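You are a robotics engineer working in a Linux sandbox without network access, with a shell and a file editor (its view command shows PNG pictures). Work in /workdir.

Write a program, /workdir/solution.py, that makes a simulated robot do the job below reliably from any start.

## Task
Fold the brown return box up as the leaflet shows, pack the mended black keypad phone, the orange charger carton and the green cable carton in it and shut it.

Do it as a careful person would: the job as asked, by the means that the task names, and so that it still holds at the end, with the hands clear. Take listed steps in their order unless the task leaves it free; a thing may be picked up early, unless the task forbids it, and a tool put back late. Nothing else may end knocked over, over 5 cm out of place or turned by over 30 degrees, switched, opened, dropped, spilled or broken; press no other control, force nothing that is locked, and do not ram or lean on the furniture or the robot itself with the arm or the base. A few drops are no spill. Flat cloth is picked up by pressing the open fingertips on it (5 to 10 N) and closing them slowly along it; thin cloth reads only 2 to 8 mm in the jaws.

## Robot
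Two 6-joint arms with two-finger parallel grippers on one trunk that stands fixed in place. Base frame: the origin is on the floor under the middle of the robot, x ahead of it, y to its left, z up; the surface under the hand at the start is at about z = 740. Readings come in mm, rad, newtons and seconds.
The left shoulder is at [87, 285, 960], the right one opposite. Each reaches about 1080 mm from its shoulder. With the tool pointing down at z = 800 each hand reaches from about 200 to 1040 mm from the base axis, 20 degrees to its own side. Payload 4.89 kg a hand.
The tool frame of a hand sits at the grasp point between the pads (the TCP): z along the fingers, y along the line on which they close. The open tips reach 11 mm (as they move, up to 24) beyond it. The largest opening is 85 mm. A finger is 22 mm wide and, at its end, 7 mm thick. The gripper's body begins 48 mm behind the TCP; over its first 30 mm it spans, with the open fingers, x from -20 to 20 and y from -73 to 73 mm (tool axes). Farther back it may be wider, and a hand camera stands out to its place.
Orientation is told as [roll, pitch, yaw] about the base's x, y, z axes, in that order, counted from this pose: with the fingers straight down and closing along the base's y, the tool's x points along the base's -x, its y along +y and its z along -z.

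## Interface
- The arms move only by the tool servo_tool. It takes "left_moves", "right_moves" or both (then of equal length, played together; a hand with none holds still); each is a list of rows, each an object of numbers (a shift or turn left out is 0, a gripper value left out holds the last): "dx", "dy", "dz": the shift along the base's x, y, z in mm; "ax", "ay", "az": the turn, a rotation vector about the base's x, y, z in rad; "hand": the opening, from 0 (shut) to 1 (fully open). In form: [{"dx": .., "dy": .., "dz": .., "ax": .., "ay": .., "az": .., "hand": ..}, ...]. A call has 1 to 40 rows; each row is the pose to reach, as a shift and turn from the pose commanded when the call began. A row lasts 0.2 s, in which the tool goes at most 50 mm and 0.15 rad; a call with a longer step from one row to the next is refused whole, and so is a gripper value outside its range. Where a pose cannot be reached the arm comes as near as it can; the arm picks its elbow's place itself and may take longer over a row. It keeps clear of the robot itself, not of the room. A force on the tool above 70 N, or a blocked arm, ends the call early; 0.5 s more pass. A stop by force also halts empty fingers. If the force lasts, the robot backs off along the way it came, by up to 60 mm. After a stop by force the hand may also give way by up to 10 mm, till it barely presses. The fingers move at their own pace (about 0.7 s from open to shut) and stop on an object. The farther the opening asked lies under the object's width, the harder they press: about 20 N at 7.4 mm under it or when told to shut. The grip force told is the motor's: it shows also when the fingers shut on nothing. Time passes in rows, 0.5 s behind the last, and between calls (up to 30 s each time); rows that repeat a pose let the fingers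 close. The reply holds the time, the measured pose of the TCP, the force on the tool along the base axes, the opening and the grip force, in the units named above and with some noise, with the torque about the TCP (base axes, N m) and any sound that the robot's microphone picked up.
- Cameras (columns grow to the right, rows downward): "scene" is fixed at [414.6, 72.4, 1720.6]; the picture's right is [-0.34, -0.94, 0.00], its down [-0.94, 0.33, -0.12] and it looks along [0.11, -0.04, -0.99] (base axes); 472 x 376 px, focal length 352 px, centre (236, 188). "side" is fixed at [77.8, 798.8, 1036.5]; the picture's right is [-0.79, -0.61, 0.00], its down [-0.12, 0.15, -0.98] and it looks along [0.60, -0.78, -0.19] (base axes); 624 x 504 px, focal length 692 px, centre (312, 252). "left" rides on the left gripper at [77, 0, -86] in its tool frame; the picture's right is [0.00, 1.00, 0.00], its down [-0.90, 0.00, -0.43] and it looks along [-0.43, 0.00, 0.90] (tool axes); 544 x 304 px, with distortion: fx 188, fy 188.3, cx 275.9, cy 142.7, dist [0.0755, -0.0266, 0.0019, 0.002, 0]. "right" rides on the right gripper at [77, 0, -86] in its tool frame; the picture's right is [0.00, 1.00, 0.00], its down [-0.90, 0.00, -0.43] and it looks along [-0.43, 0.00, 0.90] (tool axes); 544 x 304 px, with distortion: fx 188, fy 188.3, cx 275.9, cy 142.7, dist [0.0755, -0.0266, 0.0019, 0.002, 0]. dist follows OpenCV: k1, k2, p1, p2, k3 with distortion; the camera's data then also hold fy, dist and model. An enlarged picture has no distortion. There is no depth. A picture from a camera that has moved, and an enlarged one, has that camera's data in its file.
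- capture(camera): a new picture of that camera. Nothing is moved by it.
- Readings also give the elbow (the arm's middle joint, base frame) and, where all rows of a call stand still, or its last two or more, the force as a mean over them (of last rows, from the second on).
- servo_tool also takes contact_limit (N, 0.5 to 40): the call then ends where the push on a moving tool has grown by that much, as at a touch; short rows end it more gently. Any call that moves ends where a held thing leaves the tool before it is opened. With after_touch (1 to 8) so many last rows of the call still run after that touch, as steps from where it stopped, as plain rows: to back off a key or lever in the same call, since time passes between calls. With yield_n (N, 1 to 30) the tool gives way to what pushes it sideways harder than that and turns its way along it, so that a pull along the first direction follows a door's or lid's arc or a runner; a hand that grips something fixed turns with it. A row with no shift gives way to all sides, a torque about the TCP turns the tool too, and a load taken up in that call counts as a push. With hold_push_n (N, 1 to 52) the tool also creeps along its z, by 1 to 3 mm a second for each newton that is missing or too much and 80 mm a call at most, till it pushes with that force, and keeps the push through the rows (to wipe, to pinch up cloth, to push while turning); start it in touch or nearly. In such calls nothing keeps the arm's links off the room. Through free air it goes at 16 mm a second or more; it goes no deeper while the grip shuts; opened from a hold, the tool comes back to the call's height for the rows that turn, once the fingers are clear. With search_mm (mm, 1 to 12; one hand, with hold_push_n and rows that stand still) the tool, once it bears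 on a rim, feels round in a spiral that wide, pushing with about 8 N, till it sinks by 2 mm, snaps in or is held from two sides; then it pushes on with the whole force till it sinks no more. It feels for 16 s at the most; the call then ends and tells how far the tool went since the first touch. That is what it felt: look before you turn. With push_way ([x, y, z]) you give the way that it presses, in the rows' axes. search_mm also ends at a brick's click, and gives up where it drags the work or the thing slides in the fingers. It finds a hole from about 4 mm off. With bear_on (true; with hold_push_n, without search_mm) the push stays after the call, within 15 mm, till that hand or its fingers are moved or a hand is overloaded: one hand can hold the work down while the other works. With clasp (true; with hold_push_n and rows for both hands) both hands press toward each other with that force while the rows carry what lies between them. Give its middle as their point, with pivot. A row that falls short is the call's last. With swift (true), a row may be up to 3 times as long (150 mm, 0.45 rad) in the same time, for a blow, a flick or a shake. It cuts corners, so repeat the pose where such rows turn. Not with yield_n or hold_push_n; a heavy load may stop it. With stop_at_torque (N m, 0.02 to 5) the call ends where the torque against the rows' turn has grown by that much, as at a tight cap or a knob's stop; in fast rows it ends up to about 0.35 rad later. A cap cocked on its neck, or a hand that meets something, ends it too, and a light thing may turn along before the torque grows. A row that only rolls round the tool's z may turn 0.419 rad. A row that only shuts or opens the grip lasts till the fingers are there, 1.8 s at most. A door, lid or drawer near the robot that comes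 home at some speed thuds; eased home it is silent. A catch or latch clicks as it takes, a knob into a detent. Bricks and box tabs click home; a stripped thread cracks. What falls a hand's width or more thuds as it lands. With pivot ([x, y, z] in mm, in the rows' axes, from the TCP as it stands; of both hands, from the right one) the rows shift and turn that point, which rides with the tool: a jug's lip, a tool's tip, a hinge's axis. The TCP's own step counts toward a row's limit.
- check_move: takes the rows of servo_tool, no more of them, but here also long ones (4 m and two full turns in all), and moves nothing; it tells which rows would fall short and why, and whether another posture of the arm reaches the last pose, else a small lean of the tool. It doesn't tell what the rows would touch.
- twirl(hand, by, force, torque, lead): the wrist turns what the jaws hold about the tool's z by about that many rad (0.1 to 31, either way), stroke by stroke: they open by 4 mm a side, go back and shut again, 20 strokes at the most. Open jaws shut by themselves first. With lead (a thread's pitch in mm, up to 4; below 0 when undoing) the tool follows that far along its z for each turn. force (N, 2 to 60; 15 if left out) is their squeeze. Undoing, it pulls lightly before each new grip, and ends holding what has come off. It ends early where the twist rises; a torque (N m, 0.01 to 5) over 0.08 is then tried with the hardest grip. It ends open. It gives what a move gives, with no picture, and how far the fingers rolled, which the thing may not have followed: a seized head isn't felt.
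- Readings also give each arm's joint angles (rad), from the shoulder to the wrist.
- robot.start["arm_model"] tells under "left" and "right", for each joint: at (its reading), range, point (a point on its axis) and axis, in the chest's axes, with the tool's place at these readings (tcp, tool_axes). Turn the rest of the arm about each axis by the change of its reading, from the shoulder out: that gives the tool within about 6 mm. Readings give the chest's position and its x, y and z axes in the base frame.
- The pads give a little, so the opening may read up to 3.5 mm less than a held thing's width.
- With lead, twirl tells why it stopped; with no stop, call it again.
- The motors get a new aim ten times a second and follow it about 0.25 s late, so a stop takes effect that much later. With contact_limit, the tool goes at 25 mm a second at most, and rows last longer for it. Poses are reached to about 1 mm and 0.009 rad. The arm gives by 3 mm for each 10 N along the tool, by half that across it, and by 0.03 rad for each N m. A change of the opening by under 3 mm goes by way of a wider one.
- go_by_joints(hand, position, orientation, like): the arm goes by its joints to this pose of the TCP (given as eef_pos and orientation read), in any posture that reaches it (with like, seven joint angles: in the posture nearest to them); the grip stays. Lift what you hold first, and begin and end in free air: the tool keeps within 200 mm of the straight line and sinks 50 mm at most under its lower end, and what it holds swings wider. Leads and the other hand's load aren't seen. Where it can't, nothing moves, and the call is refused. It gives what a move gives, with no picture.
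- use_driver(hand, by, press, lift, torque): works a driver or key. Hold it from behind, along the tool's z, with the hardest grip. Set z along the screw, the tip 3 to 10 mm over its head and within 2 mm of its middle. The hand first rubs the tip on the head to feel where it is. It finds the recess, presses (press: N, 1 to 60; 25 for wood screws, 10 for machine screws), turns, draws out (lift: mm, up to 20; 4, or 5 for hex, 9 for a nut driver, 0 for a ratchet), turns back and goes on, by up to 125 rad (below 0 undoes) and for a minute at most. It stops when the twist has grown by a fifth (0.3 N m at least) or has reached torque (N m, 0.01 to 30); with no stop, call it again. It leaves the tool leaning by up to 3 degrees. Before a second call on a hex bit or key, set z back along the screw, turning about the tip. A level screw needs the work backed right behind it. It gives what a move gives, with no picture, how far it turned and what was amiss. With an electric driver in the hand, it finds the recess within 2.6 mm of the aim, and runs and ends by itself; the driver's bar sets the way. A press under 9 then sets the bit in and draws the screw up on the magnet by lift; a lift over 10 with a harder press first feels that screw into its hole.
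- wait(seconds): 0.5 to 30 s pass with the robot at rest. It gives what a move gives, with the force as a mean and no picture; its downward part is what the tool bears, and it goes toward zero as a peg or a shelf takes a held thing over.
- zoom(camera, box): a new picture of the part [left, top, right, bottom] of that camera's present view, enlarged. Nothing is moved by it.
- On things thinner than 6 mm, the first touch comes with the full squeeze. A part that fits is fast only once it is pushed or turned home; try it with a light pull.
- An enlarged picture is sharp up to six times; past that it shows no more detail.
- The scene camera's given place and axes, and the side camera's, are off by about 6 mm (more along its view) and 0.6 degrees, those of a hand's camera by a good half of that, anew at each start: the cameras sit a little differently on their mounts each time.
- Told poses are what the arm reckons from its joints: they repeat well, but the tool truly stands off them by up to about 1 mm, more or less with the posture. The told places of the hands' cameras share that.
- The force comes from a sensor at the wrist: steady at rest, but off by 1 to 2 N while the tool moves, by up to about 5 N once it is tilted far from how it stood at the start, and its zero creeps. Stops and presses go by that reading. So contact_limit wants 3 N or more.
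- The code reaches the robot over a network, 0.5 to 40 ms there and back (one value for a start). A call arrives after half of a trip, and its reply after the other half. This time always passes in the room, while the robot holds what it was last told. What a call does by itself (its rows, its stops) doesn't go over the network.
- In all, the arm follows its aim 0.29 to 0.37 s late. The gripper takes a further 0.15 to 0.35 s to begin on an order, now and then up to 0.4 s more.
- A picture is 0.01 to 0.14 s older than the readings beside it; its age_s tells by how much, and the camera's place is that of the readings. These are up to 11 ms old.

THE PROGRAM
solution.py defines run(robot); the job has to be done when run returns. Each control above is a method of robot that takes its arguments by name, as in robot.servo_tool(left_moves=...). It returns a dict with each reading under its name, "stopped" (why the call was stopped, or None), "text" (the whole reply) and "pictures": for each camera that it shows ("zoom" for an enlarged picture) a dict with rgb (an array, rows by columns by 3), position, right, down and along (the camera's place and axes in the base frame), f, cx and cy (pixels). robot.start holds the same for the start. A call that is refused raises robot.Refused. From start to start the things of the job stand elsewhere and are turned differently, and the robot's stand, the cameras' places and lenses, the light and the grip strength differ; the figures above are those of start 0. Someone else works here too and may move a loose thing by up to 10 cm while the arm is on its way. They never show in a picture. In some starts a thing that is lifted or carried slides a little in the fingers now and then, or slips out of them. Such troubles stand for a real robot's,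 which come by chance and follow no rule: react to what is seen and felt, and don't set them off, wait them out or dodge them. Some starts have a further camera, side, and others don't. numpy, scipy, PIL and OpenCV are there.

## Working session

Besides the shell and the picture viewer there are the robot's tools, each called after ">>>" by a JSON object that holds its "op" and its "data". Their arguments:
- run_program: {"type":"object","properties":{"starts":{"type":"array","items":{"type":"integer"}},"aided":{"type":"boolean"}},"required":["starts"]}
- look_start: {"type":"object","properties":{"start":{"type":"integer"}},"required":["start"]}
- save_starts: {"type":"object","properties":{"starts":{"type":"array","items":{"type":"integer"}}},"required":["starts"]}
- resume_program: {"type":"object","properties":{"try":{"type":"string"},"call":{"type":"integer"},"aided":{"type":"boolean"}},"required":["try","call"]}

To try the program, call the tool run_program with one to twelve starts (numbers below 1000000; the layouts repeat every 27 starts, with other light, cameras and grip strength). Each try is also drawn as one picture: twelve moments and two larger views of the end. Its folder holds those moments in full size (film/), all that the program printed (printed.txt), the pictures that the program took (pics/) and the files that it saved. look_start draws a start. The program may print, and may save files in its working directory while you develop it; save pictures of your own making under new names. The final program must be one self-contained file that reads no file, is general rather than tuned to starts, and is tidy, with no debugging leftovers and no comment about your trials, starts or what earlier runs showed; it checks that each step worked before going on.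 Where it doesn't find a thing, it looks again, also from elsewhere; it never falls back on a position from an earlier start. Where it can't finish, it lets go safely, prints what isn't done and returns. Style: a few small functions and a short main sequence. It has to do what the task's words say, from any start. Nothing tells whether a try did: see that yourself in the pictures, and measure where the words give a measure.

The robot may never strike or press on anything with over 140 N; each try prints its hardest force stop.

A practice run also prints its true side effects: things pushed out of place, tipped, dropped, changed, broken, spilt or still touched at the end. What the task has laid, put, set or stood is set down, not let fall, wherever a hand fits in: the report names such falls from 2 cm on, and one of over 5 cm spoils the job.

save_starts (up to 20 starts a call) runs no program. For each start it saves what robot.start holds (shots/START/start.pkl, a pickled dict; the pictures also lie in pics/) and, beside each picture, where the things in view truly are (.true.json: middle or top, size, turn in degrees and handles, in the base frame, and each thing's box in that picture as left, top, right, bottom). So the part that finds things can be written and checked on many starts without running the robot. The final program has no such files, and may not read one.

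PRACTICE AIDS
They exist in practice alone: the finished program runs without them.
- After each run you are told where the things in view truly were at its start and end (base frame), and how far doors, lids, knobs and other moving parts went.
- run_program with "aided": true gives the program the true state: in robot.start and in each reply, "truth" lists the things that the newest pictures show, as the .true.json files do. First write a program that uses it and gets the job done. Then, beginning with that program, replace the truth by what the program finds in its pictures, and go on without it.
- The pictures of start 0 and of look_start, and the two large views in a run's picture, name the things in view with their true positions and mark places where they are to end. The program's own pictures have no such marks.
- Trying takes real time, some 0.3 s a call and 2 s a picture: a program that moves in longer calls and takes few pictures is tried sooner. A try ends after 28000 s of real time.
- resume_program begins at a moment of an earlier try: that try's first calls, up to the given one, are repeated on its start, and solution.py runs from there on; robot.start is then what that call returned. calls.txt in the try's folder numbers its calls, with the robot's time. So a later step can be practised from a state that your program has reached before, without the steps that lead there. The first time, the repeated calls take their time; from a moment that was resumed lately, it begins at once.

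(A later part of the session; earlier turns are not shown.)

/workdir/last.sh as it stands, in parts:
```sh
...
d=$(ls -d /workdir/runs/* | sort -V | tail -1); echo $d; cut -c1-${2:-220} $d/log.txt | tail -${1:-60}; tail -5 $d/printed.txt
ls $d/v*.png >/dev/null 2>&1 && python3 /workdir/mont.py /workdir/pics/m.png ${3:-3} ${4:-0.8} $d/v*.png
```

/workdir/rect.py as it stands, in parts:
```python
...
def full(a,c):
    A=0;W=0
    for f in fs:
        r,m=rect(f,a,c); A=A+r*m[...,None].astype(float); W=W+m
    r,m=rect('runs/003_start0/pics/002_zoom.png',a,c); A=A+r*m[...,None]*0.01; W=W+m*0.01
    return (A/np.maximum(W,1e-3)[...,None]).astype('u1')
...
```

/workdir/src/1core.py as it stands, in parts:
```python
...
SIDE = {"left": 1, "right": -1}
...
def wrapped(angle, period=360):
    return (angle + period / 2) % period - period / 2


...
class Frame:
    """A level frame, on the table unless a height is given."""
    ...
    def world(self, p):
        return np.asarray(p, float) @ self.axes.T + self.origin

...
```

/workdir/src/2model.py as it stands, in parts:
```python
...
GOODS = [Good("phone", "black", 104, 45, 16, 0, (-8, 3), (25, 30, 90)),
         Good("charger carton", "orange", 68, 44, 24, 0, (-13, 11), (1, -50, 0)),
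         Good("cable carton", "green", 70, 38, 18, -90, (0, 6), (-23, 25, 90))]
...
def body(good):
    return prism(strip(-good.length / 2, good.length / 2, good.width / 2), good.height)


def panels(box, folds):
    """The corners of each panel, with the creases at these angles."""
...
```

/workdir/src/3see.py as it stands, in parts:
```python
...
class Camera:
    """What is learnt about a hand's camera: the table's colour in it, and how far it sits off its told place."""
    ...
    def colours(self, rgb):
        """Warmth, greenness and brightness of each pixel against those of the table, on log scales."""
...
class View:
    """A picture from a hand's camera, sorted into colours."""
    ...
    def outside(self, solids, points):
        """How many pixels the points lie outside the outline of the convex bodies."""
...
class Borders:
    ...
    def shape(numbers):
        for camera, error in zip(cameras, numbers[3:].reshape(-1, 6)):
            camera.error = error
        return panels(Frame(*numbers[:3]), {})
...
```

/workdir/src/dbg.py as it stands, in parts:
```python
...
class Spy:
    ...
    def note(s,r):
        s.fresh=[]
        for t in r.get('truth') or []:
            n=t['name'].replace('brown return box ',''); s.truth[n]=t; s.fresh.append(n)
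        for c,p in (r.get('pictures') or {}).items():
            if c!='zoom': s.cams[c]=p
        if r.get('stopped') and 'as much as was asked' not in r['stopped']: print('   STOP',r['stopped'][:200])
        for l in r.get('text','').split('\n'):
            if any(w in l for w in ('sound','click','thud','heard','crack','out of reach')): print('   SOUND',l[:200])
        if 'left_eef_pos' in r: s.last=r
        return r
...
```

```bash
cd /workdir; for d in runs/037*; do echo $d $(cut -c1-200 $d/log.txt | head -5); done
```

```text
runs/037_start1 grip 0.0 real 55.85202884674072 sim 26.9
runs/037_start10 grip 0.1 real 58.34947681427002 sim 27.8
runs/037_start12 grip 0.0 real 56.368021965026855 sim 28.1
runs/037_start14 grip 0.1 real 64.38031721115112 sim 32.7
runs/037_start17 grip 0.1 real 56.615391969680786 sim 29.3
runs/037_start19 grip 0.1 real 55.48424243927002 sim 25.9
runs/037_start2 grip 0.0 real 55.950124740600586 sim 25.6
runs/037_start3 grip 0.0 real 53.97714447975159 sim 24.9
runs/037_start5 grip 0.1 real 55.99890494346619 sim 29.1
runs/037_start6 grip 0.1 real 52.962586641311646 sim 24.9
runs/037_start8 grip 0.1 real 56.32041597366333 sim 26.2
runs/037_start9 grip 0.0 real 56.18669652938843 sim 26.1
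```

```bash
cd /workdir
cat > /tmp/lib.py <<'EOF'
import pickle,time,json,sys,glob
for f in sorted(glob.glob('/workdir/src/[0-9]*.py')): exec(open(f).read())
np.set_printoptions(precision=1,suppress=True,linewidth=200)
NAMES={'phone':'mended black keypad phone','charger carton':'orange charger carton','cable carton':'green cable carton'}
STARTS=[1, 2, 3, 5, 6, 8, 9, 10, 12, 14, 17, 19]
def load(n):
    V=pickle.load(open(f'/workdir/runs/037_start{n}/views.pkl','rb')); return V,V[0]['truth']
def tframe(t): return Frame(*t['centre'][:2],wrapped(t['yaw']+90))
EOF
cat > /tmp/g4.py <<'EOF'
exec(open('/tmp/lib.py').read())
im=np.full((4*330,6*270,3),255,np.uint8)
COL={'tan':(210,170,110),'blue':(60,120,255),'black':(0,0,0),'orange':(255,60,0),'green':(0,170,0)}
def plot(cell,C,k,c):
    r,col=divmod(cell,6)
    for j,(lo,hi) in enumerate(((-0.6,1.1),(-2,1))):
        x=((C[0,k]+0.4)/2.4*270).astype(int).clip(0,269)+col*270; y=(329-(C[1+j,k]-lo)/(hi-lo)*330).astype(int).clip(0,329)+(2*r+j)*330
        im[y,x]=c
for cell,n in enumerate(STARTS):
    V,T=load(n); b=T['brown return box']; cams={h:Camera() for h in SIDE}
    G=np.array([[w,g,g] for w in (0,0.5,1,1.5) for g in np.arange(-2,1.2,0.02)]+[[w,g,g] for g in (-1,-0.5,0,0.5) for w in np.arange(-0.4,2,0.02)]).T
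    plot(cell,G,slice(None),(200,200,200))
    for i,d in enumerate(V):
        v=View(d['pic'],cams[d['hand']],85)
        if d['hand']=='left' or d['tag'] not in NAMES: continue
        C=cams[d['hand']].colours(d['pic']['rgb']); H,W=C.shape[1:]
        yy,xx=np.indices((H,W)); P=cv2.undistortPoints(np.c_[xx.ravel(),yy.ravel()].astype(float)[:,None],v.lens,v.distortion)[:,0]
        ok=P[:,1]<0.15; C=C.reshape(3,-1)
        g=[g for g in GOODS if g.name==d['tag']][0]; o=v.outside([tframe(T[NAMES[g.name]]).world(body(g))],P)
        plot(cell,C,np.nonzero((o<-3)&ok)[0],COL[g.colour])
        plot(cell,C,np.nonzero((o>4)&(o<12)&ok&(abs(C[0])<0.25))[0][::2],COL['blue'])
        plot(cell,C,np.nonzero((v.outside(panels(tframe(b),{}),P)<-6)&ok)[0][::8],COL['tan'])
    cv2.putText(im,str(n),(cell%6*270+5,cell//6*660+20),0,0.7,(0,0,0),2)
cv2.imwrite('/workdir/pics/m.png',im[...,::-1])
rows=[]
for gi in range(3):
    c=[cv2.resize(load(n)[0][8+gi]['pic']['rgb'][60:210,201:351],None,fx=1.8,fy=1.8,interpolation=cv2.INTER_CUBIC) for n in STARTS]
    rows+=[np.hstack(c[:6]),np.hstack(c[6:])]
cv2.imwrite('/workdir/pics/c.png',np.vstack(rows)[...,::-1])
EOF
python3 /tmp/g4.py
```

```text
(no output)
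```

View /workdir/pics/m.png

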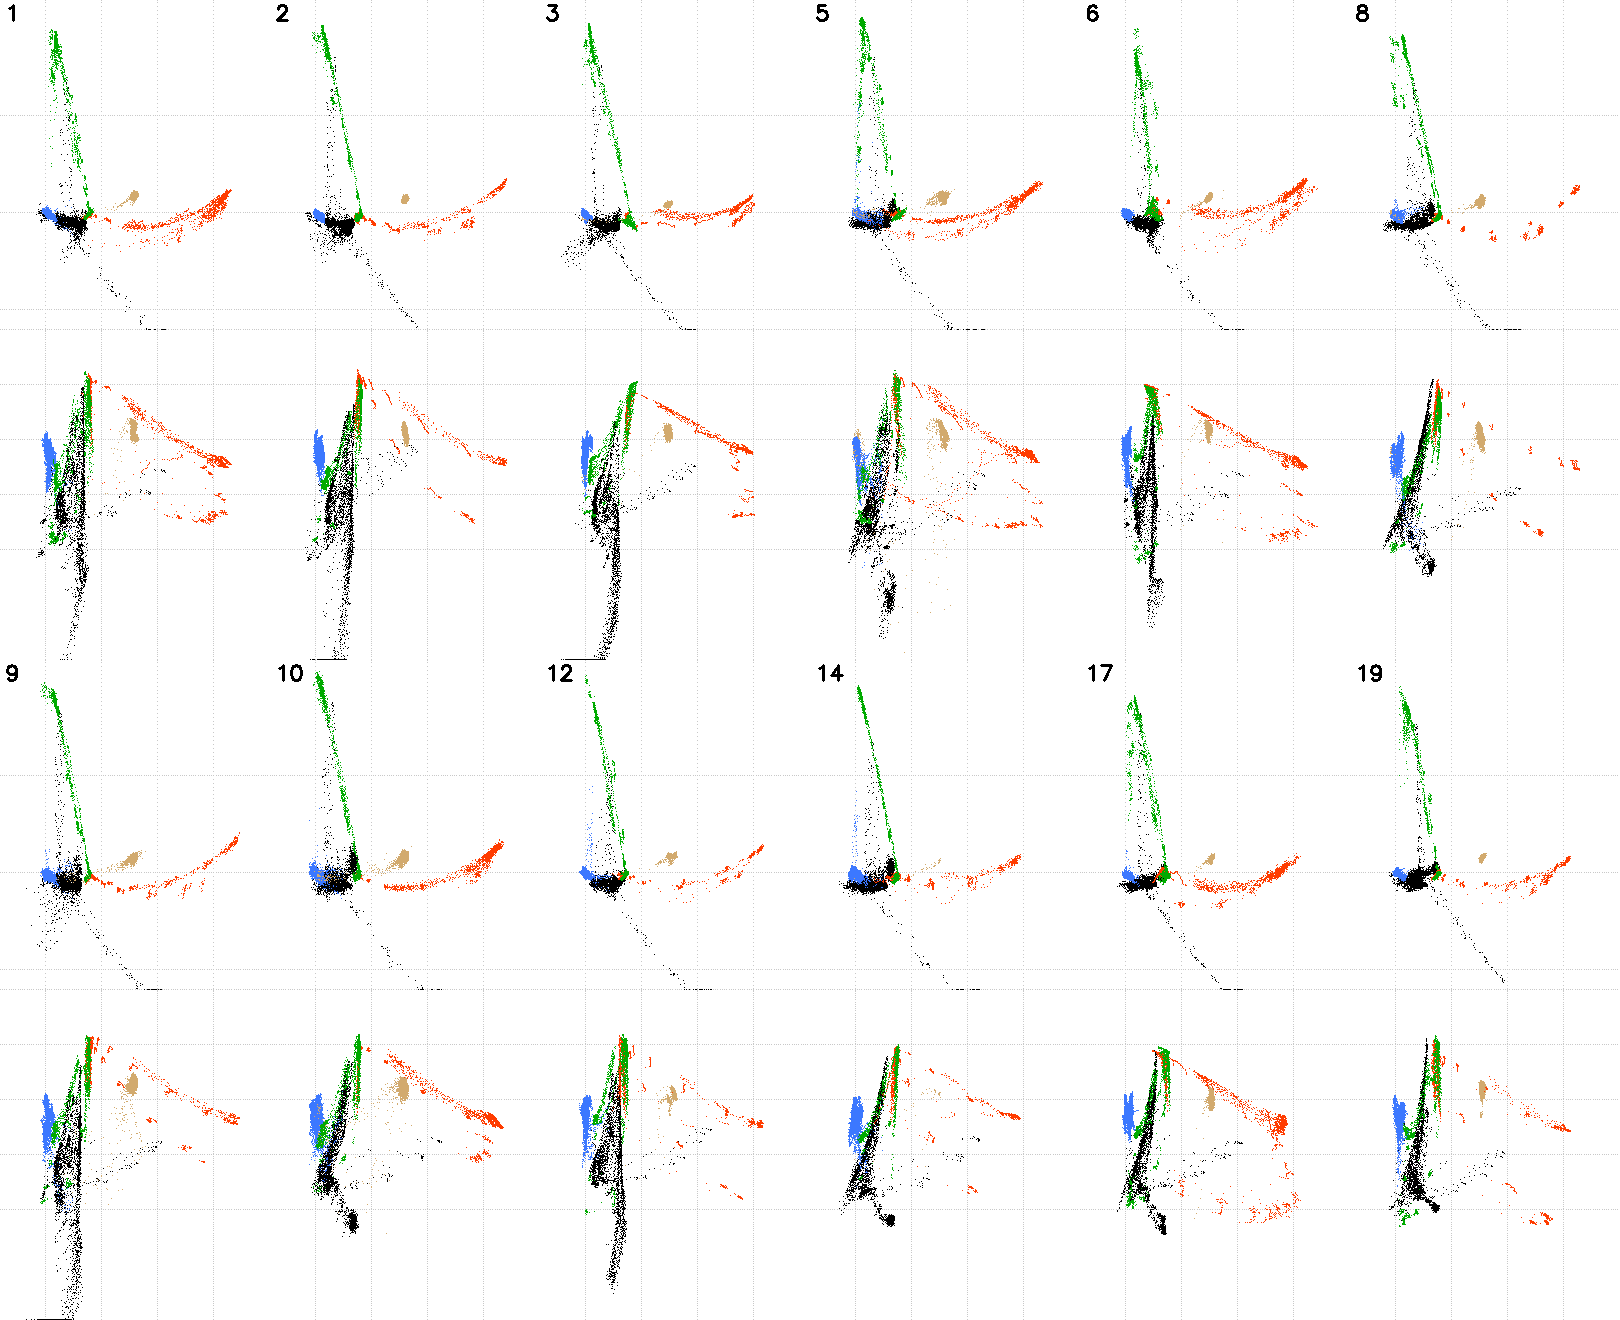

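View /workdir/pics/c.png

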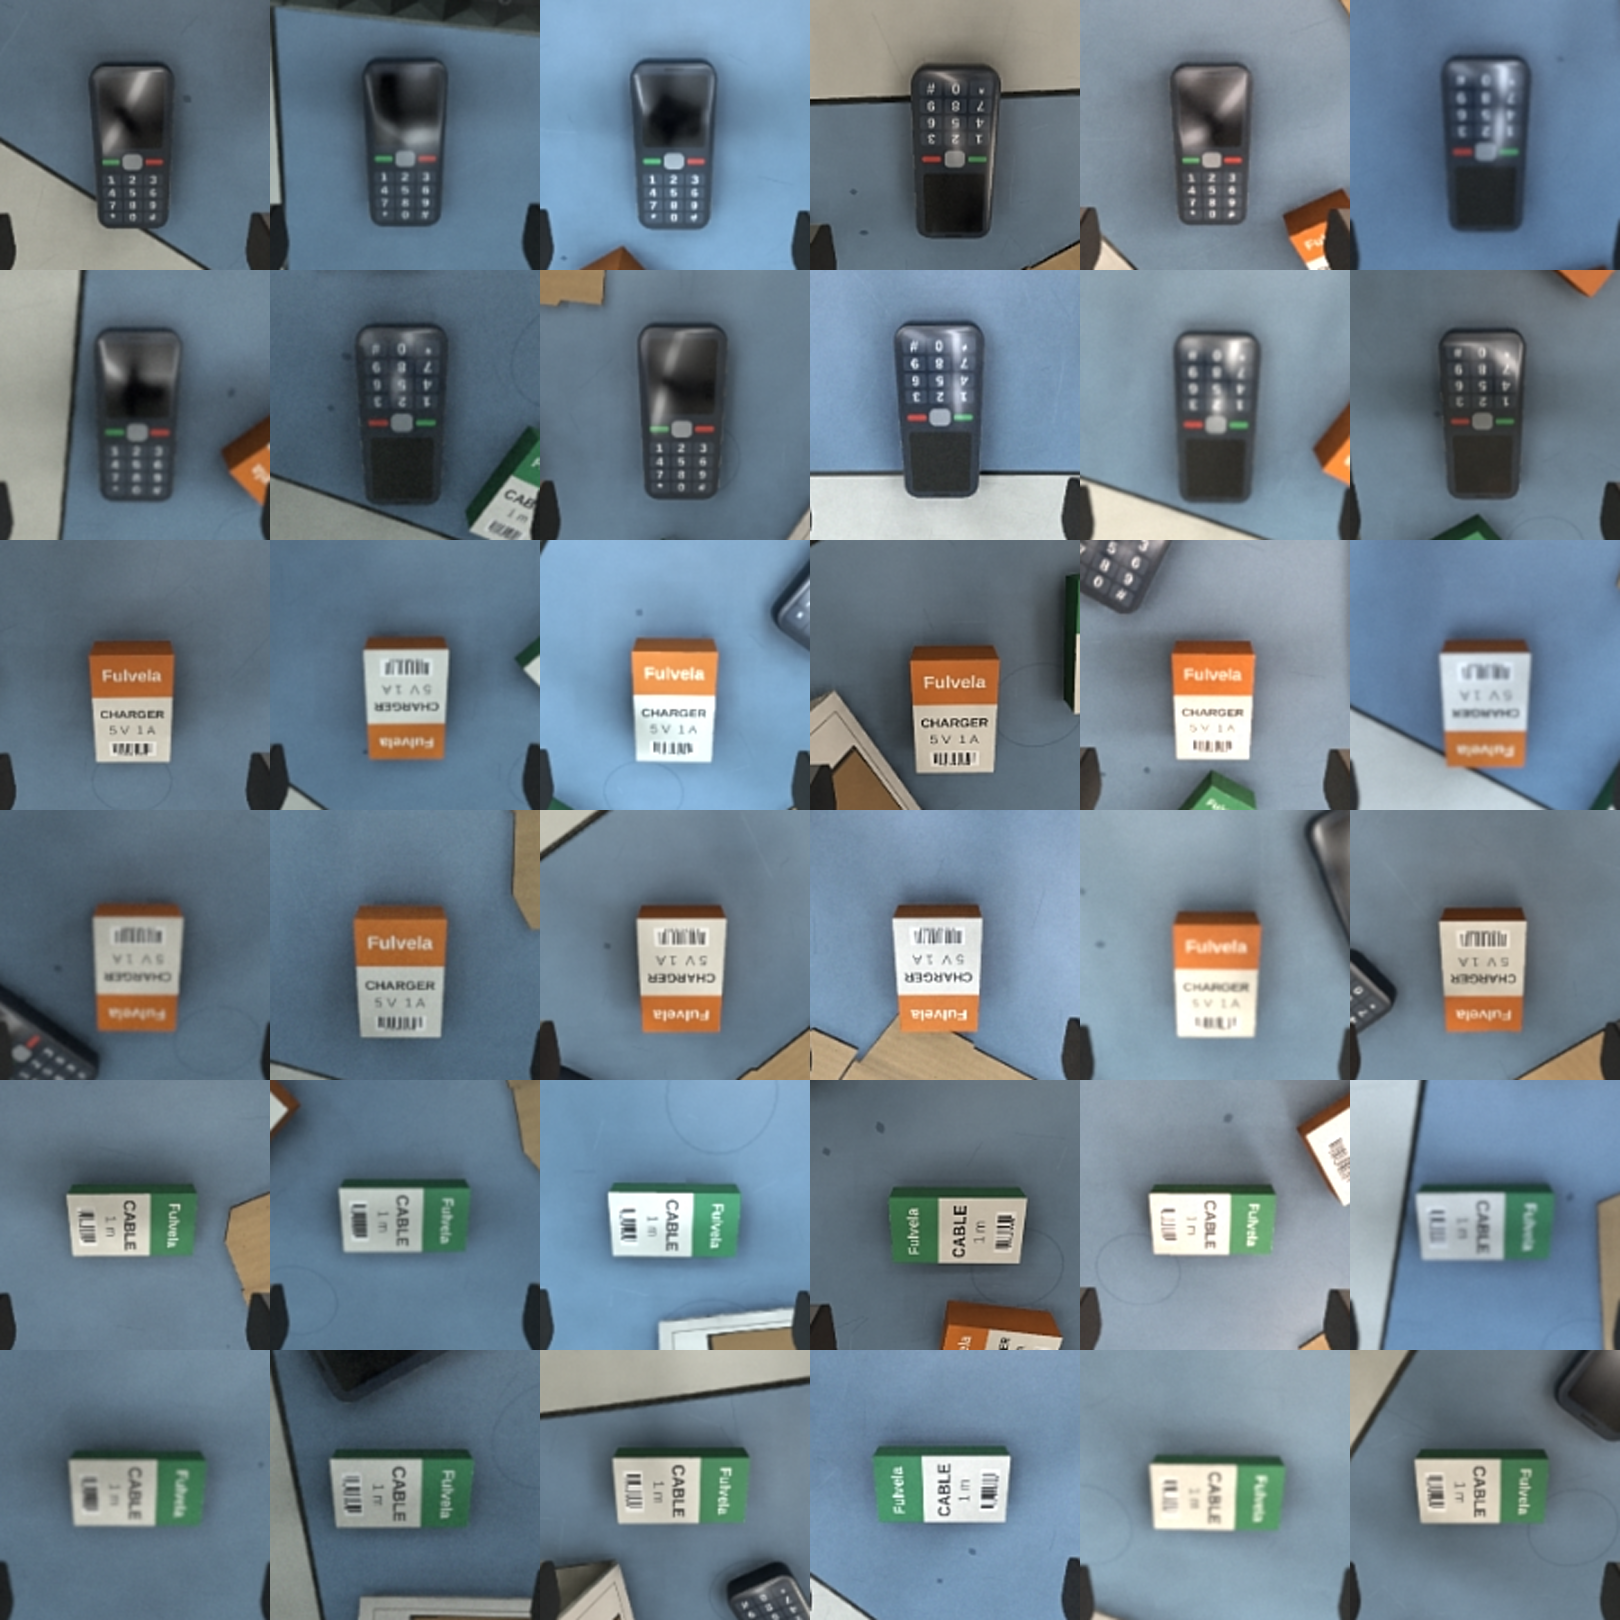

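```bash
cd /workdir; ls; wc -l src/* dev/*
```

```text
__pycache__
dev
dry.py
geo.py
last.sh
mk.sh
mont.py
pics
rect.py
runs
shots
solution.py
src
start0
  143 src/1core.py
   66 src/2model.py
  190 src/3see.py
   60 src/dbg.py
   50 dev/boxm.py
   24 dev/c1.py
   21 dev/chk.py
  112 dev/core.py
   58 dev/dbg.py
   26 dev/e1.py
   32 dev/e2.py
   37 dev/e3.py
   29 dev/e4.py
  173 dev/fold1.py
   88 dev/lib0.py
   93 dev/lid1.py
   22 dev/m1.py
   38 dev/m2.py
   11 dev/m3.py
   14 dev/m4.py
   14 dev/m5.py
   38 dev/m6.py
   34 dev/m7.py
   97 dev/mock.py
   48 dev/model.py
   13 dev/ov.py
   80 dev/pack1.py
   80 dev/pack1_ok.py
  154 dev/see.py
 1845 total
```

```bash
cd /workdir; cat src/1core.py src/2model.py
```

```text
"""Folds the return box as its leaflet shows, packs the phone and the two cartons in it and shuts it.

Everything is found with the hands' cameras. One hand holds the card down while the shut fingers of the
other fold it, and each step is looked at before the next. Lengths are in mm, angles in degrees.
"""
from collections import namedtuple

import cv2
import numpy as np
from scipy.optimize import least_squares
from scipy.spatial.transform import Rotation

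SIDE = {"left": 1, "right": -1}
OTHER = {"left": "right", "right": "left"}
DOWN = np.diag([-1.0, 1.0, -1.0])  # the tool's axes at orientation [0, 0, 0]
OPEN = 85.0
TABLE = 740.0


class Missed(Exception):
    """A step went wrong, and may be tried again."""


class Failed(Exception):
    """The job can't be finished."""


# ---------------------------------------------------------------- frames and arms

def vec(*xs):
    return np.array(xs, float)


def polar(radius, angle):
    return radius * vec(np.cos(np.radians(angle)), np.sin(np.radians(angle)))


def turn(x=0.0, y=0.0, z=0.0):
    """Rotation matrix of a rotation vector."""
    return Rotation.from_rotvec([x, y, z], degrees=True).as_matrix()


def wrapped(angle, period=360):
    return (angle + period / 2) % period - period / 2


def tip_reach(gap):
    """How far the fingertips stand beyond the TCP at this opening."""
    return float(np.interp(gap, [0, 20, 40, 60, 85], [24, 24, 22.3, 18.8, 11]))


class Frame:
    """A level frame, on the table unless a height is given."""

    def __init__(self, x, y, yaw=0.0, z=TABLE):
        self.origin, self.yaw, self.axes = vec(x, y, z), yaw, turn(z=yaw)

    def world(self, p):
        return np.asarray(p, float) @ self.axes.T + self.origin

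    def local(self, p):
        return (np.asarray(p, float) - self.origin) @ self.axes

    def near(self, other, mm, degrees, period=360):
        return np.linalg.norm((self.origin - other.origin)[:2]) < mm and abs(wrapped(self.yaw - other.yaw, period)) < degrees

    def pose(self, point, yaw=0.0, lean=(0, 0), gap=0.0, touch=(0, 0)):
        """The pose of a hand whose fingertips are at `point`: their middle, or the spot `touch` (x, y) beside it.
        The hand's body leans by so many degrees toward x and y."""
        tilt = turn(-lean[1], lean[0])
        tcp = vec(*point) - tilt @ vec(*touch, -tip_reach(gap))
        return self.world(tcp), self.axes @ tilt @ turn(z=yaw) @ DOWN, gap


class Arms:
    """Both arms, moved through lists of poses (position, axes, opening)."""

    def __init__(self, robot):
        self.robot, self.state = robot, robot.start
        self.aim = {hand: self.pose(hand) for hand in SIDE}

    def pose(self, hand):
        axes = Rotation.from_euler("xyz", self.state[hand + "_orientation"]).as_matrix() @ DOWN
        return vec(*self.state[hand + "_eef_pos"]), axes, self.state[hand + "_opening"]

    def force(self, hand):
        return vec(*self.state[hand + "_contact_force"])

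    def wait(self, seconds):
        self.state = self.robot.wait(seconds=seconds)

    def steps(self, hand, poses, speed):
        """The way through the poses, cut into rows of 0.2 s at `speed` mm/s."""
        rows, (p, axes, _) = [], self.aim[hand]
        for q, new_axes, gap in poses:
            spin = Rotation.from_matrix(new_axes @ axes.T).as_rotvec()
            n = max(1, int(np.ceil(max(np.linalg.norm(q - p) / (0.2 * speed), np.linalg.norm(spin) / 0.14) - 0.01)))
            rows += [(p + (q - p) * t, Rotation.from_rotvec(spin * t).as_matrix() @ axes, gap) for t in np.arange(1, n + 1) / n]
            p, axes = q, new_axes
        return rows

    def row(self, hand, pose):
        p, axes, _ = self.aim[hand]
        numbers = [*(pose[0] - p), *Rotation.from_matrix(pose[1] @ axes.T).as_rotvec(), np.clip(pose[2] / OPEN, 0, 1)]
        return dict(zip(("dx", "dy", "dz", "ax", "ay", "az", "hand"), map(float, numbers)))

    def move(self, speed=230.0, touch=None, **ways):
        """Moves the hands named through their poses. With `touch` (N) it ends at a touch and tells if there was one."""
        rows = {hand: self.steps(hand, poses, speed) for hand, poses in ways.items()}
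        count = max(map(len, rows.values()))
        for first in range(0, count, 40):
            call = {"contact_limit": touch} if touch else {}
            for hand, way in rows.items():
                part = (way + way[-1:] * count)[first:min(first + 40, count)]
                call[hand + "_moves"] = [self.row(hand, pose) for pose in part]
                self.aim[hand] = part[-1]
            self.state = self.robot.servo_tool(**call)
            stopped, short = self.state["stopped"], "hand out of reach" in self.state["text"]
            if stopped or short:
                for hand in SIDE if stopped else ways:
                    self.aim[hand] = (*self.pose(hand)[:2], self.aim[hand][2])
                if stopped and "as much as was asked" in stopped:
                    return True
                raise Missed(stopped or "a pose is out of reach")
        return False

    def go(self, hand, *poses, **options):
        return self.move(**{hand: poses}, **options)

    def both(self, way, **options):
        """Moves both hands; `way` gives the poses for the left (1) and the right (-1) one."""
        return self.move(**{hand: way(s) for hand, s in SIDE.items()}, **options)

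    def shifted(self, hand, by, gap=None):
        p, axes, old_gap = self.aim[hand]
        return p + by, axes, old_gap if gap is None else gap

    def rise(self, height=110):
        """Takes the hands that are lower straight up to this height over the table."""
        lack = {hand: TABLE + height - self.aim[hand][0][2] for hand in SIDE}
        ways = {hand: [self.shifted(hand, vec(0, 0, mm))] for hand, mm in lack.items() if mm > 5}
        if ways:
            self.move(150, **ways)


# ---------------------------------------------------------------- the box and the goods
# The box's frame lies under the middle of its floor; x runs toward the lid, y to the left.

FLOOR_X, FLOOR_Y, WALL, CARD = 61.5, 96.5, 47.0, 3.0
EAR_X, FRONT = 58.2, 98.9  # FRONT: from the front wall's crease to the inner wall's edge
LID, LIP, WING_Y = 113.0, 38.5, 92.0  # LIP: the width of the lid's flap and wings
FLAP_X = FLOOR_X + WALL + LID
MIDDLE = vec(48, 0, 0)  # of the flat blank


def strip(x0, x1, y0, y1=None):
    """The outline of a panel that lies evenly about the x axis."""
    return [(x0, y0), (x1, y1 or y0), (x1, -(y1 or y0)), (x0, -y0)]


PANELS = {  # name: the panel it hangs on, a point of the crease, the crease's axis, the outline
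    "floor": (None, (0, 0), (0, 0), strip(-FLOOR_X, FLOOR_X, FLOOR_Y)),
    "front wall": ("floor", (-FLOOR_X, 0), (0, 1), strip(-FLOOR_X, -108.6, 98.7)),
    "wall top": ("front wall", (-108.6, 0), (0, 1), strip(-108.6, -115.6, 94)),
    "inner wall": ("wall top", (-115.6, 0), (0, 1), strip(-115.6, -160.4, 91)),
    "back wall": ("floor", (FLOOR_X, 0), (0, -1), strip(FLOOR_X, 108.5, FLOOR_Y)),
    "lid": ("back wall", (108.5, 0), (0, -1), strip(108.5, FLAP_X, 92.8)),
    "flap": ("lid", (FLAP_X, 0), (0, -1), strip(FLAP_X, 259.7, 87, 74.5)),
}
LEFT_PANELS = {
    "side": ("floor", (0, FLOOR_Y), (1, 0), [(-58.5, 96.5), (58.5, 96.5), (58.5, 143.7), (-58.5, 143.7)]),
    "back ear": ("{} side", (EAR_X, 0), (0, -1), [(58, 100), (112.7, 100), (112.7, 131), (93, 141.8), (58, 141.8)]),
    "front ear": ("{} side", (-EAR_X, 0), (0, 1), [(-58, 100), (-117.7, 100), (-117.7, 131), (-97.5, 141.8), (-58, 141.8)]),
    "wing": ("lid", (0, WING_Y), (1, 0), [(215, 92), (199, 130.7), (157, 130.7), (131, 116), (120, 105), (115, 92)]),
    "tab": ("inner wall", (0, 0), (0, 0), [(-160, 37), (-163.5, 37), (-163.5, 70), (-160, 70)]),
}
PANELS.update({f"{hand} {name}": (parent.format(hand), vec(1, s) * crease, vec(s, 1) * axis, vec(1, s) * outline)
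               for hand, s in SIDE.items() for name, (parent, crease, axis, outline) in LEFT_PANELS.items()})

# twist: the hand's yaw against the long side; grip: where the fingertips take it (ahead of its middle, and how high);
# spot: its place and yaw in the box, where the fingers have room beside it
Good = namedtuple("Good", "name colour length width height twist grip spot")
GOODS = [Good("phone", "black", 104, 45, 16, 0, (-8, 3), (25, 30, 90)),
         Good("charger carton", "orange", 68, 44, 24, 0, (-13, 11), (1, -50, 0)),
         Good("cable carton", "green", 70, 38, 18, -90, (0, 6), (-23, 25, 90))]


def prism(outline, height):
    return np.array([(x, y, z) for z in (0, height) for x, y in outline], float)


def body(good):
    return prism(strip(-good.length / 2, good.length / 2, good.width / 2), good.height)


def panels(box, folds):
    """The corners of each panel, with the creases at these angles."""
    placed, solids = {None: (box.axes, box.origin)}, []
    for name, (parent, crease, axis, outline) in PANELS.items():
        (axes, shift), hinge = placed[parent], vec(*crease, CARD / 2)
        bend = turn(*vec(*axis) * folds.get(name, 0))
        placed[name] = axes, shift = axes @ bend, axes @ (hinge - bend @ hinge) + shift
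        solids.append(prism(outline, CARD) @ axes.T + shift)
    return solids


def blank_at(middle, yaw):
    """The frame of the blank that has its middle here."""
    return Frame(*(middle - turn(z=yaw) @ MIDDLE)[:2], yaw)
```

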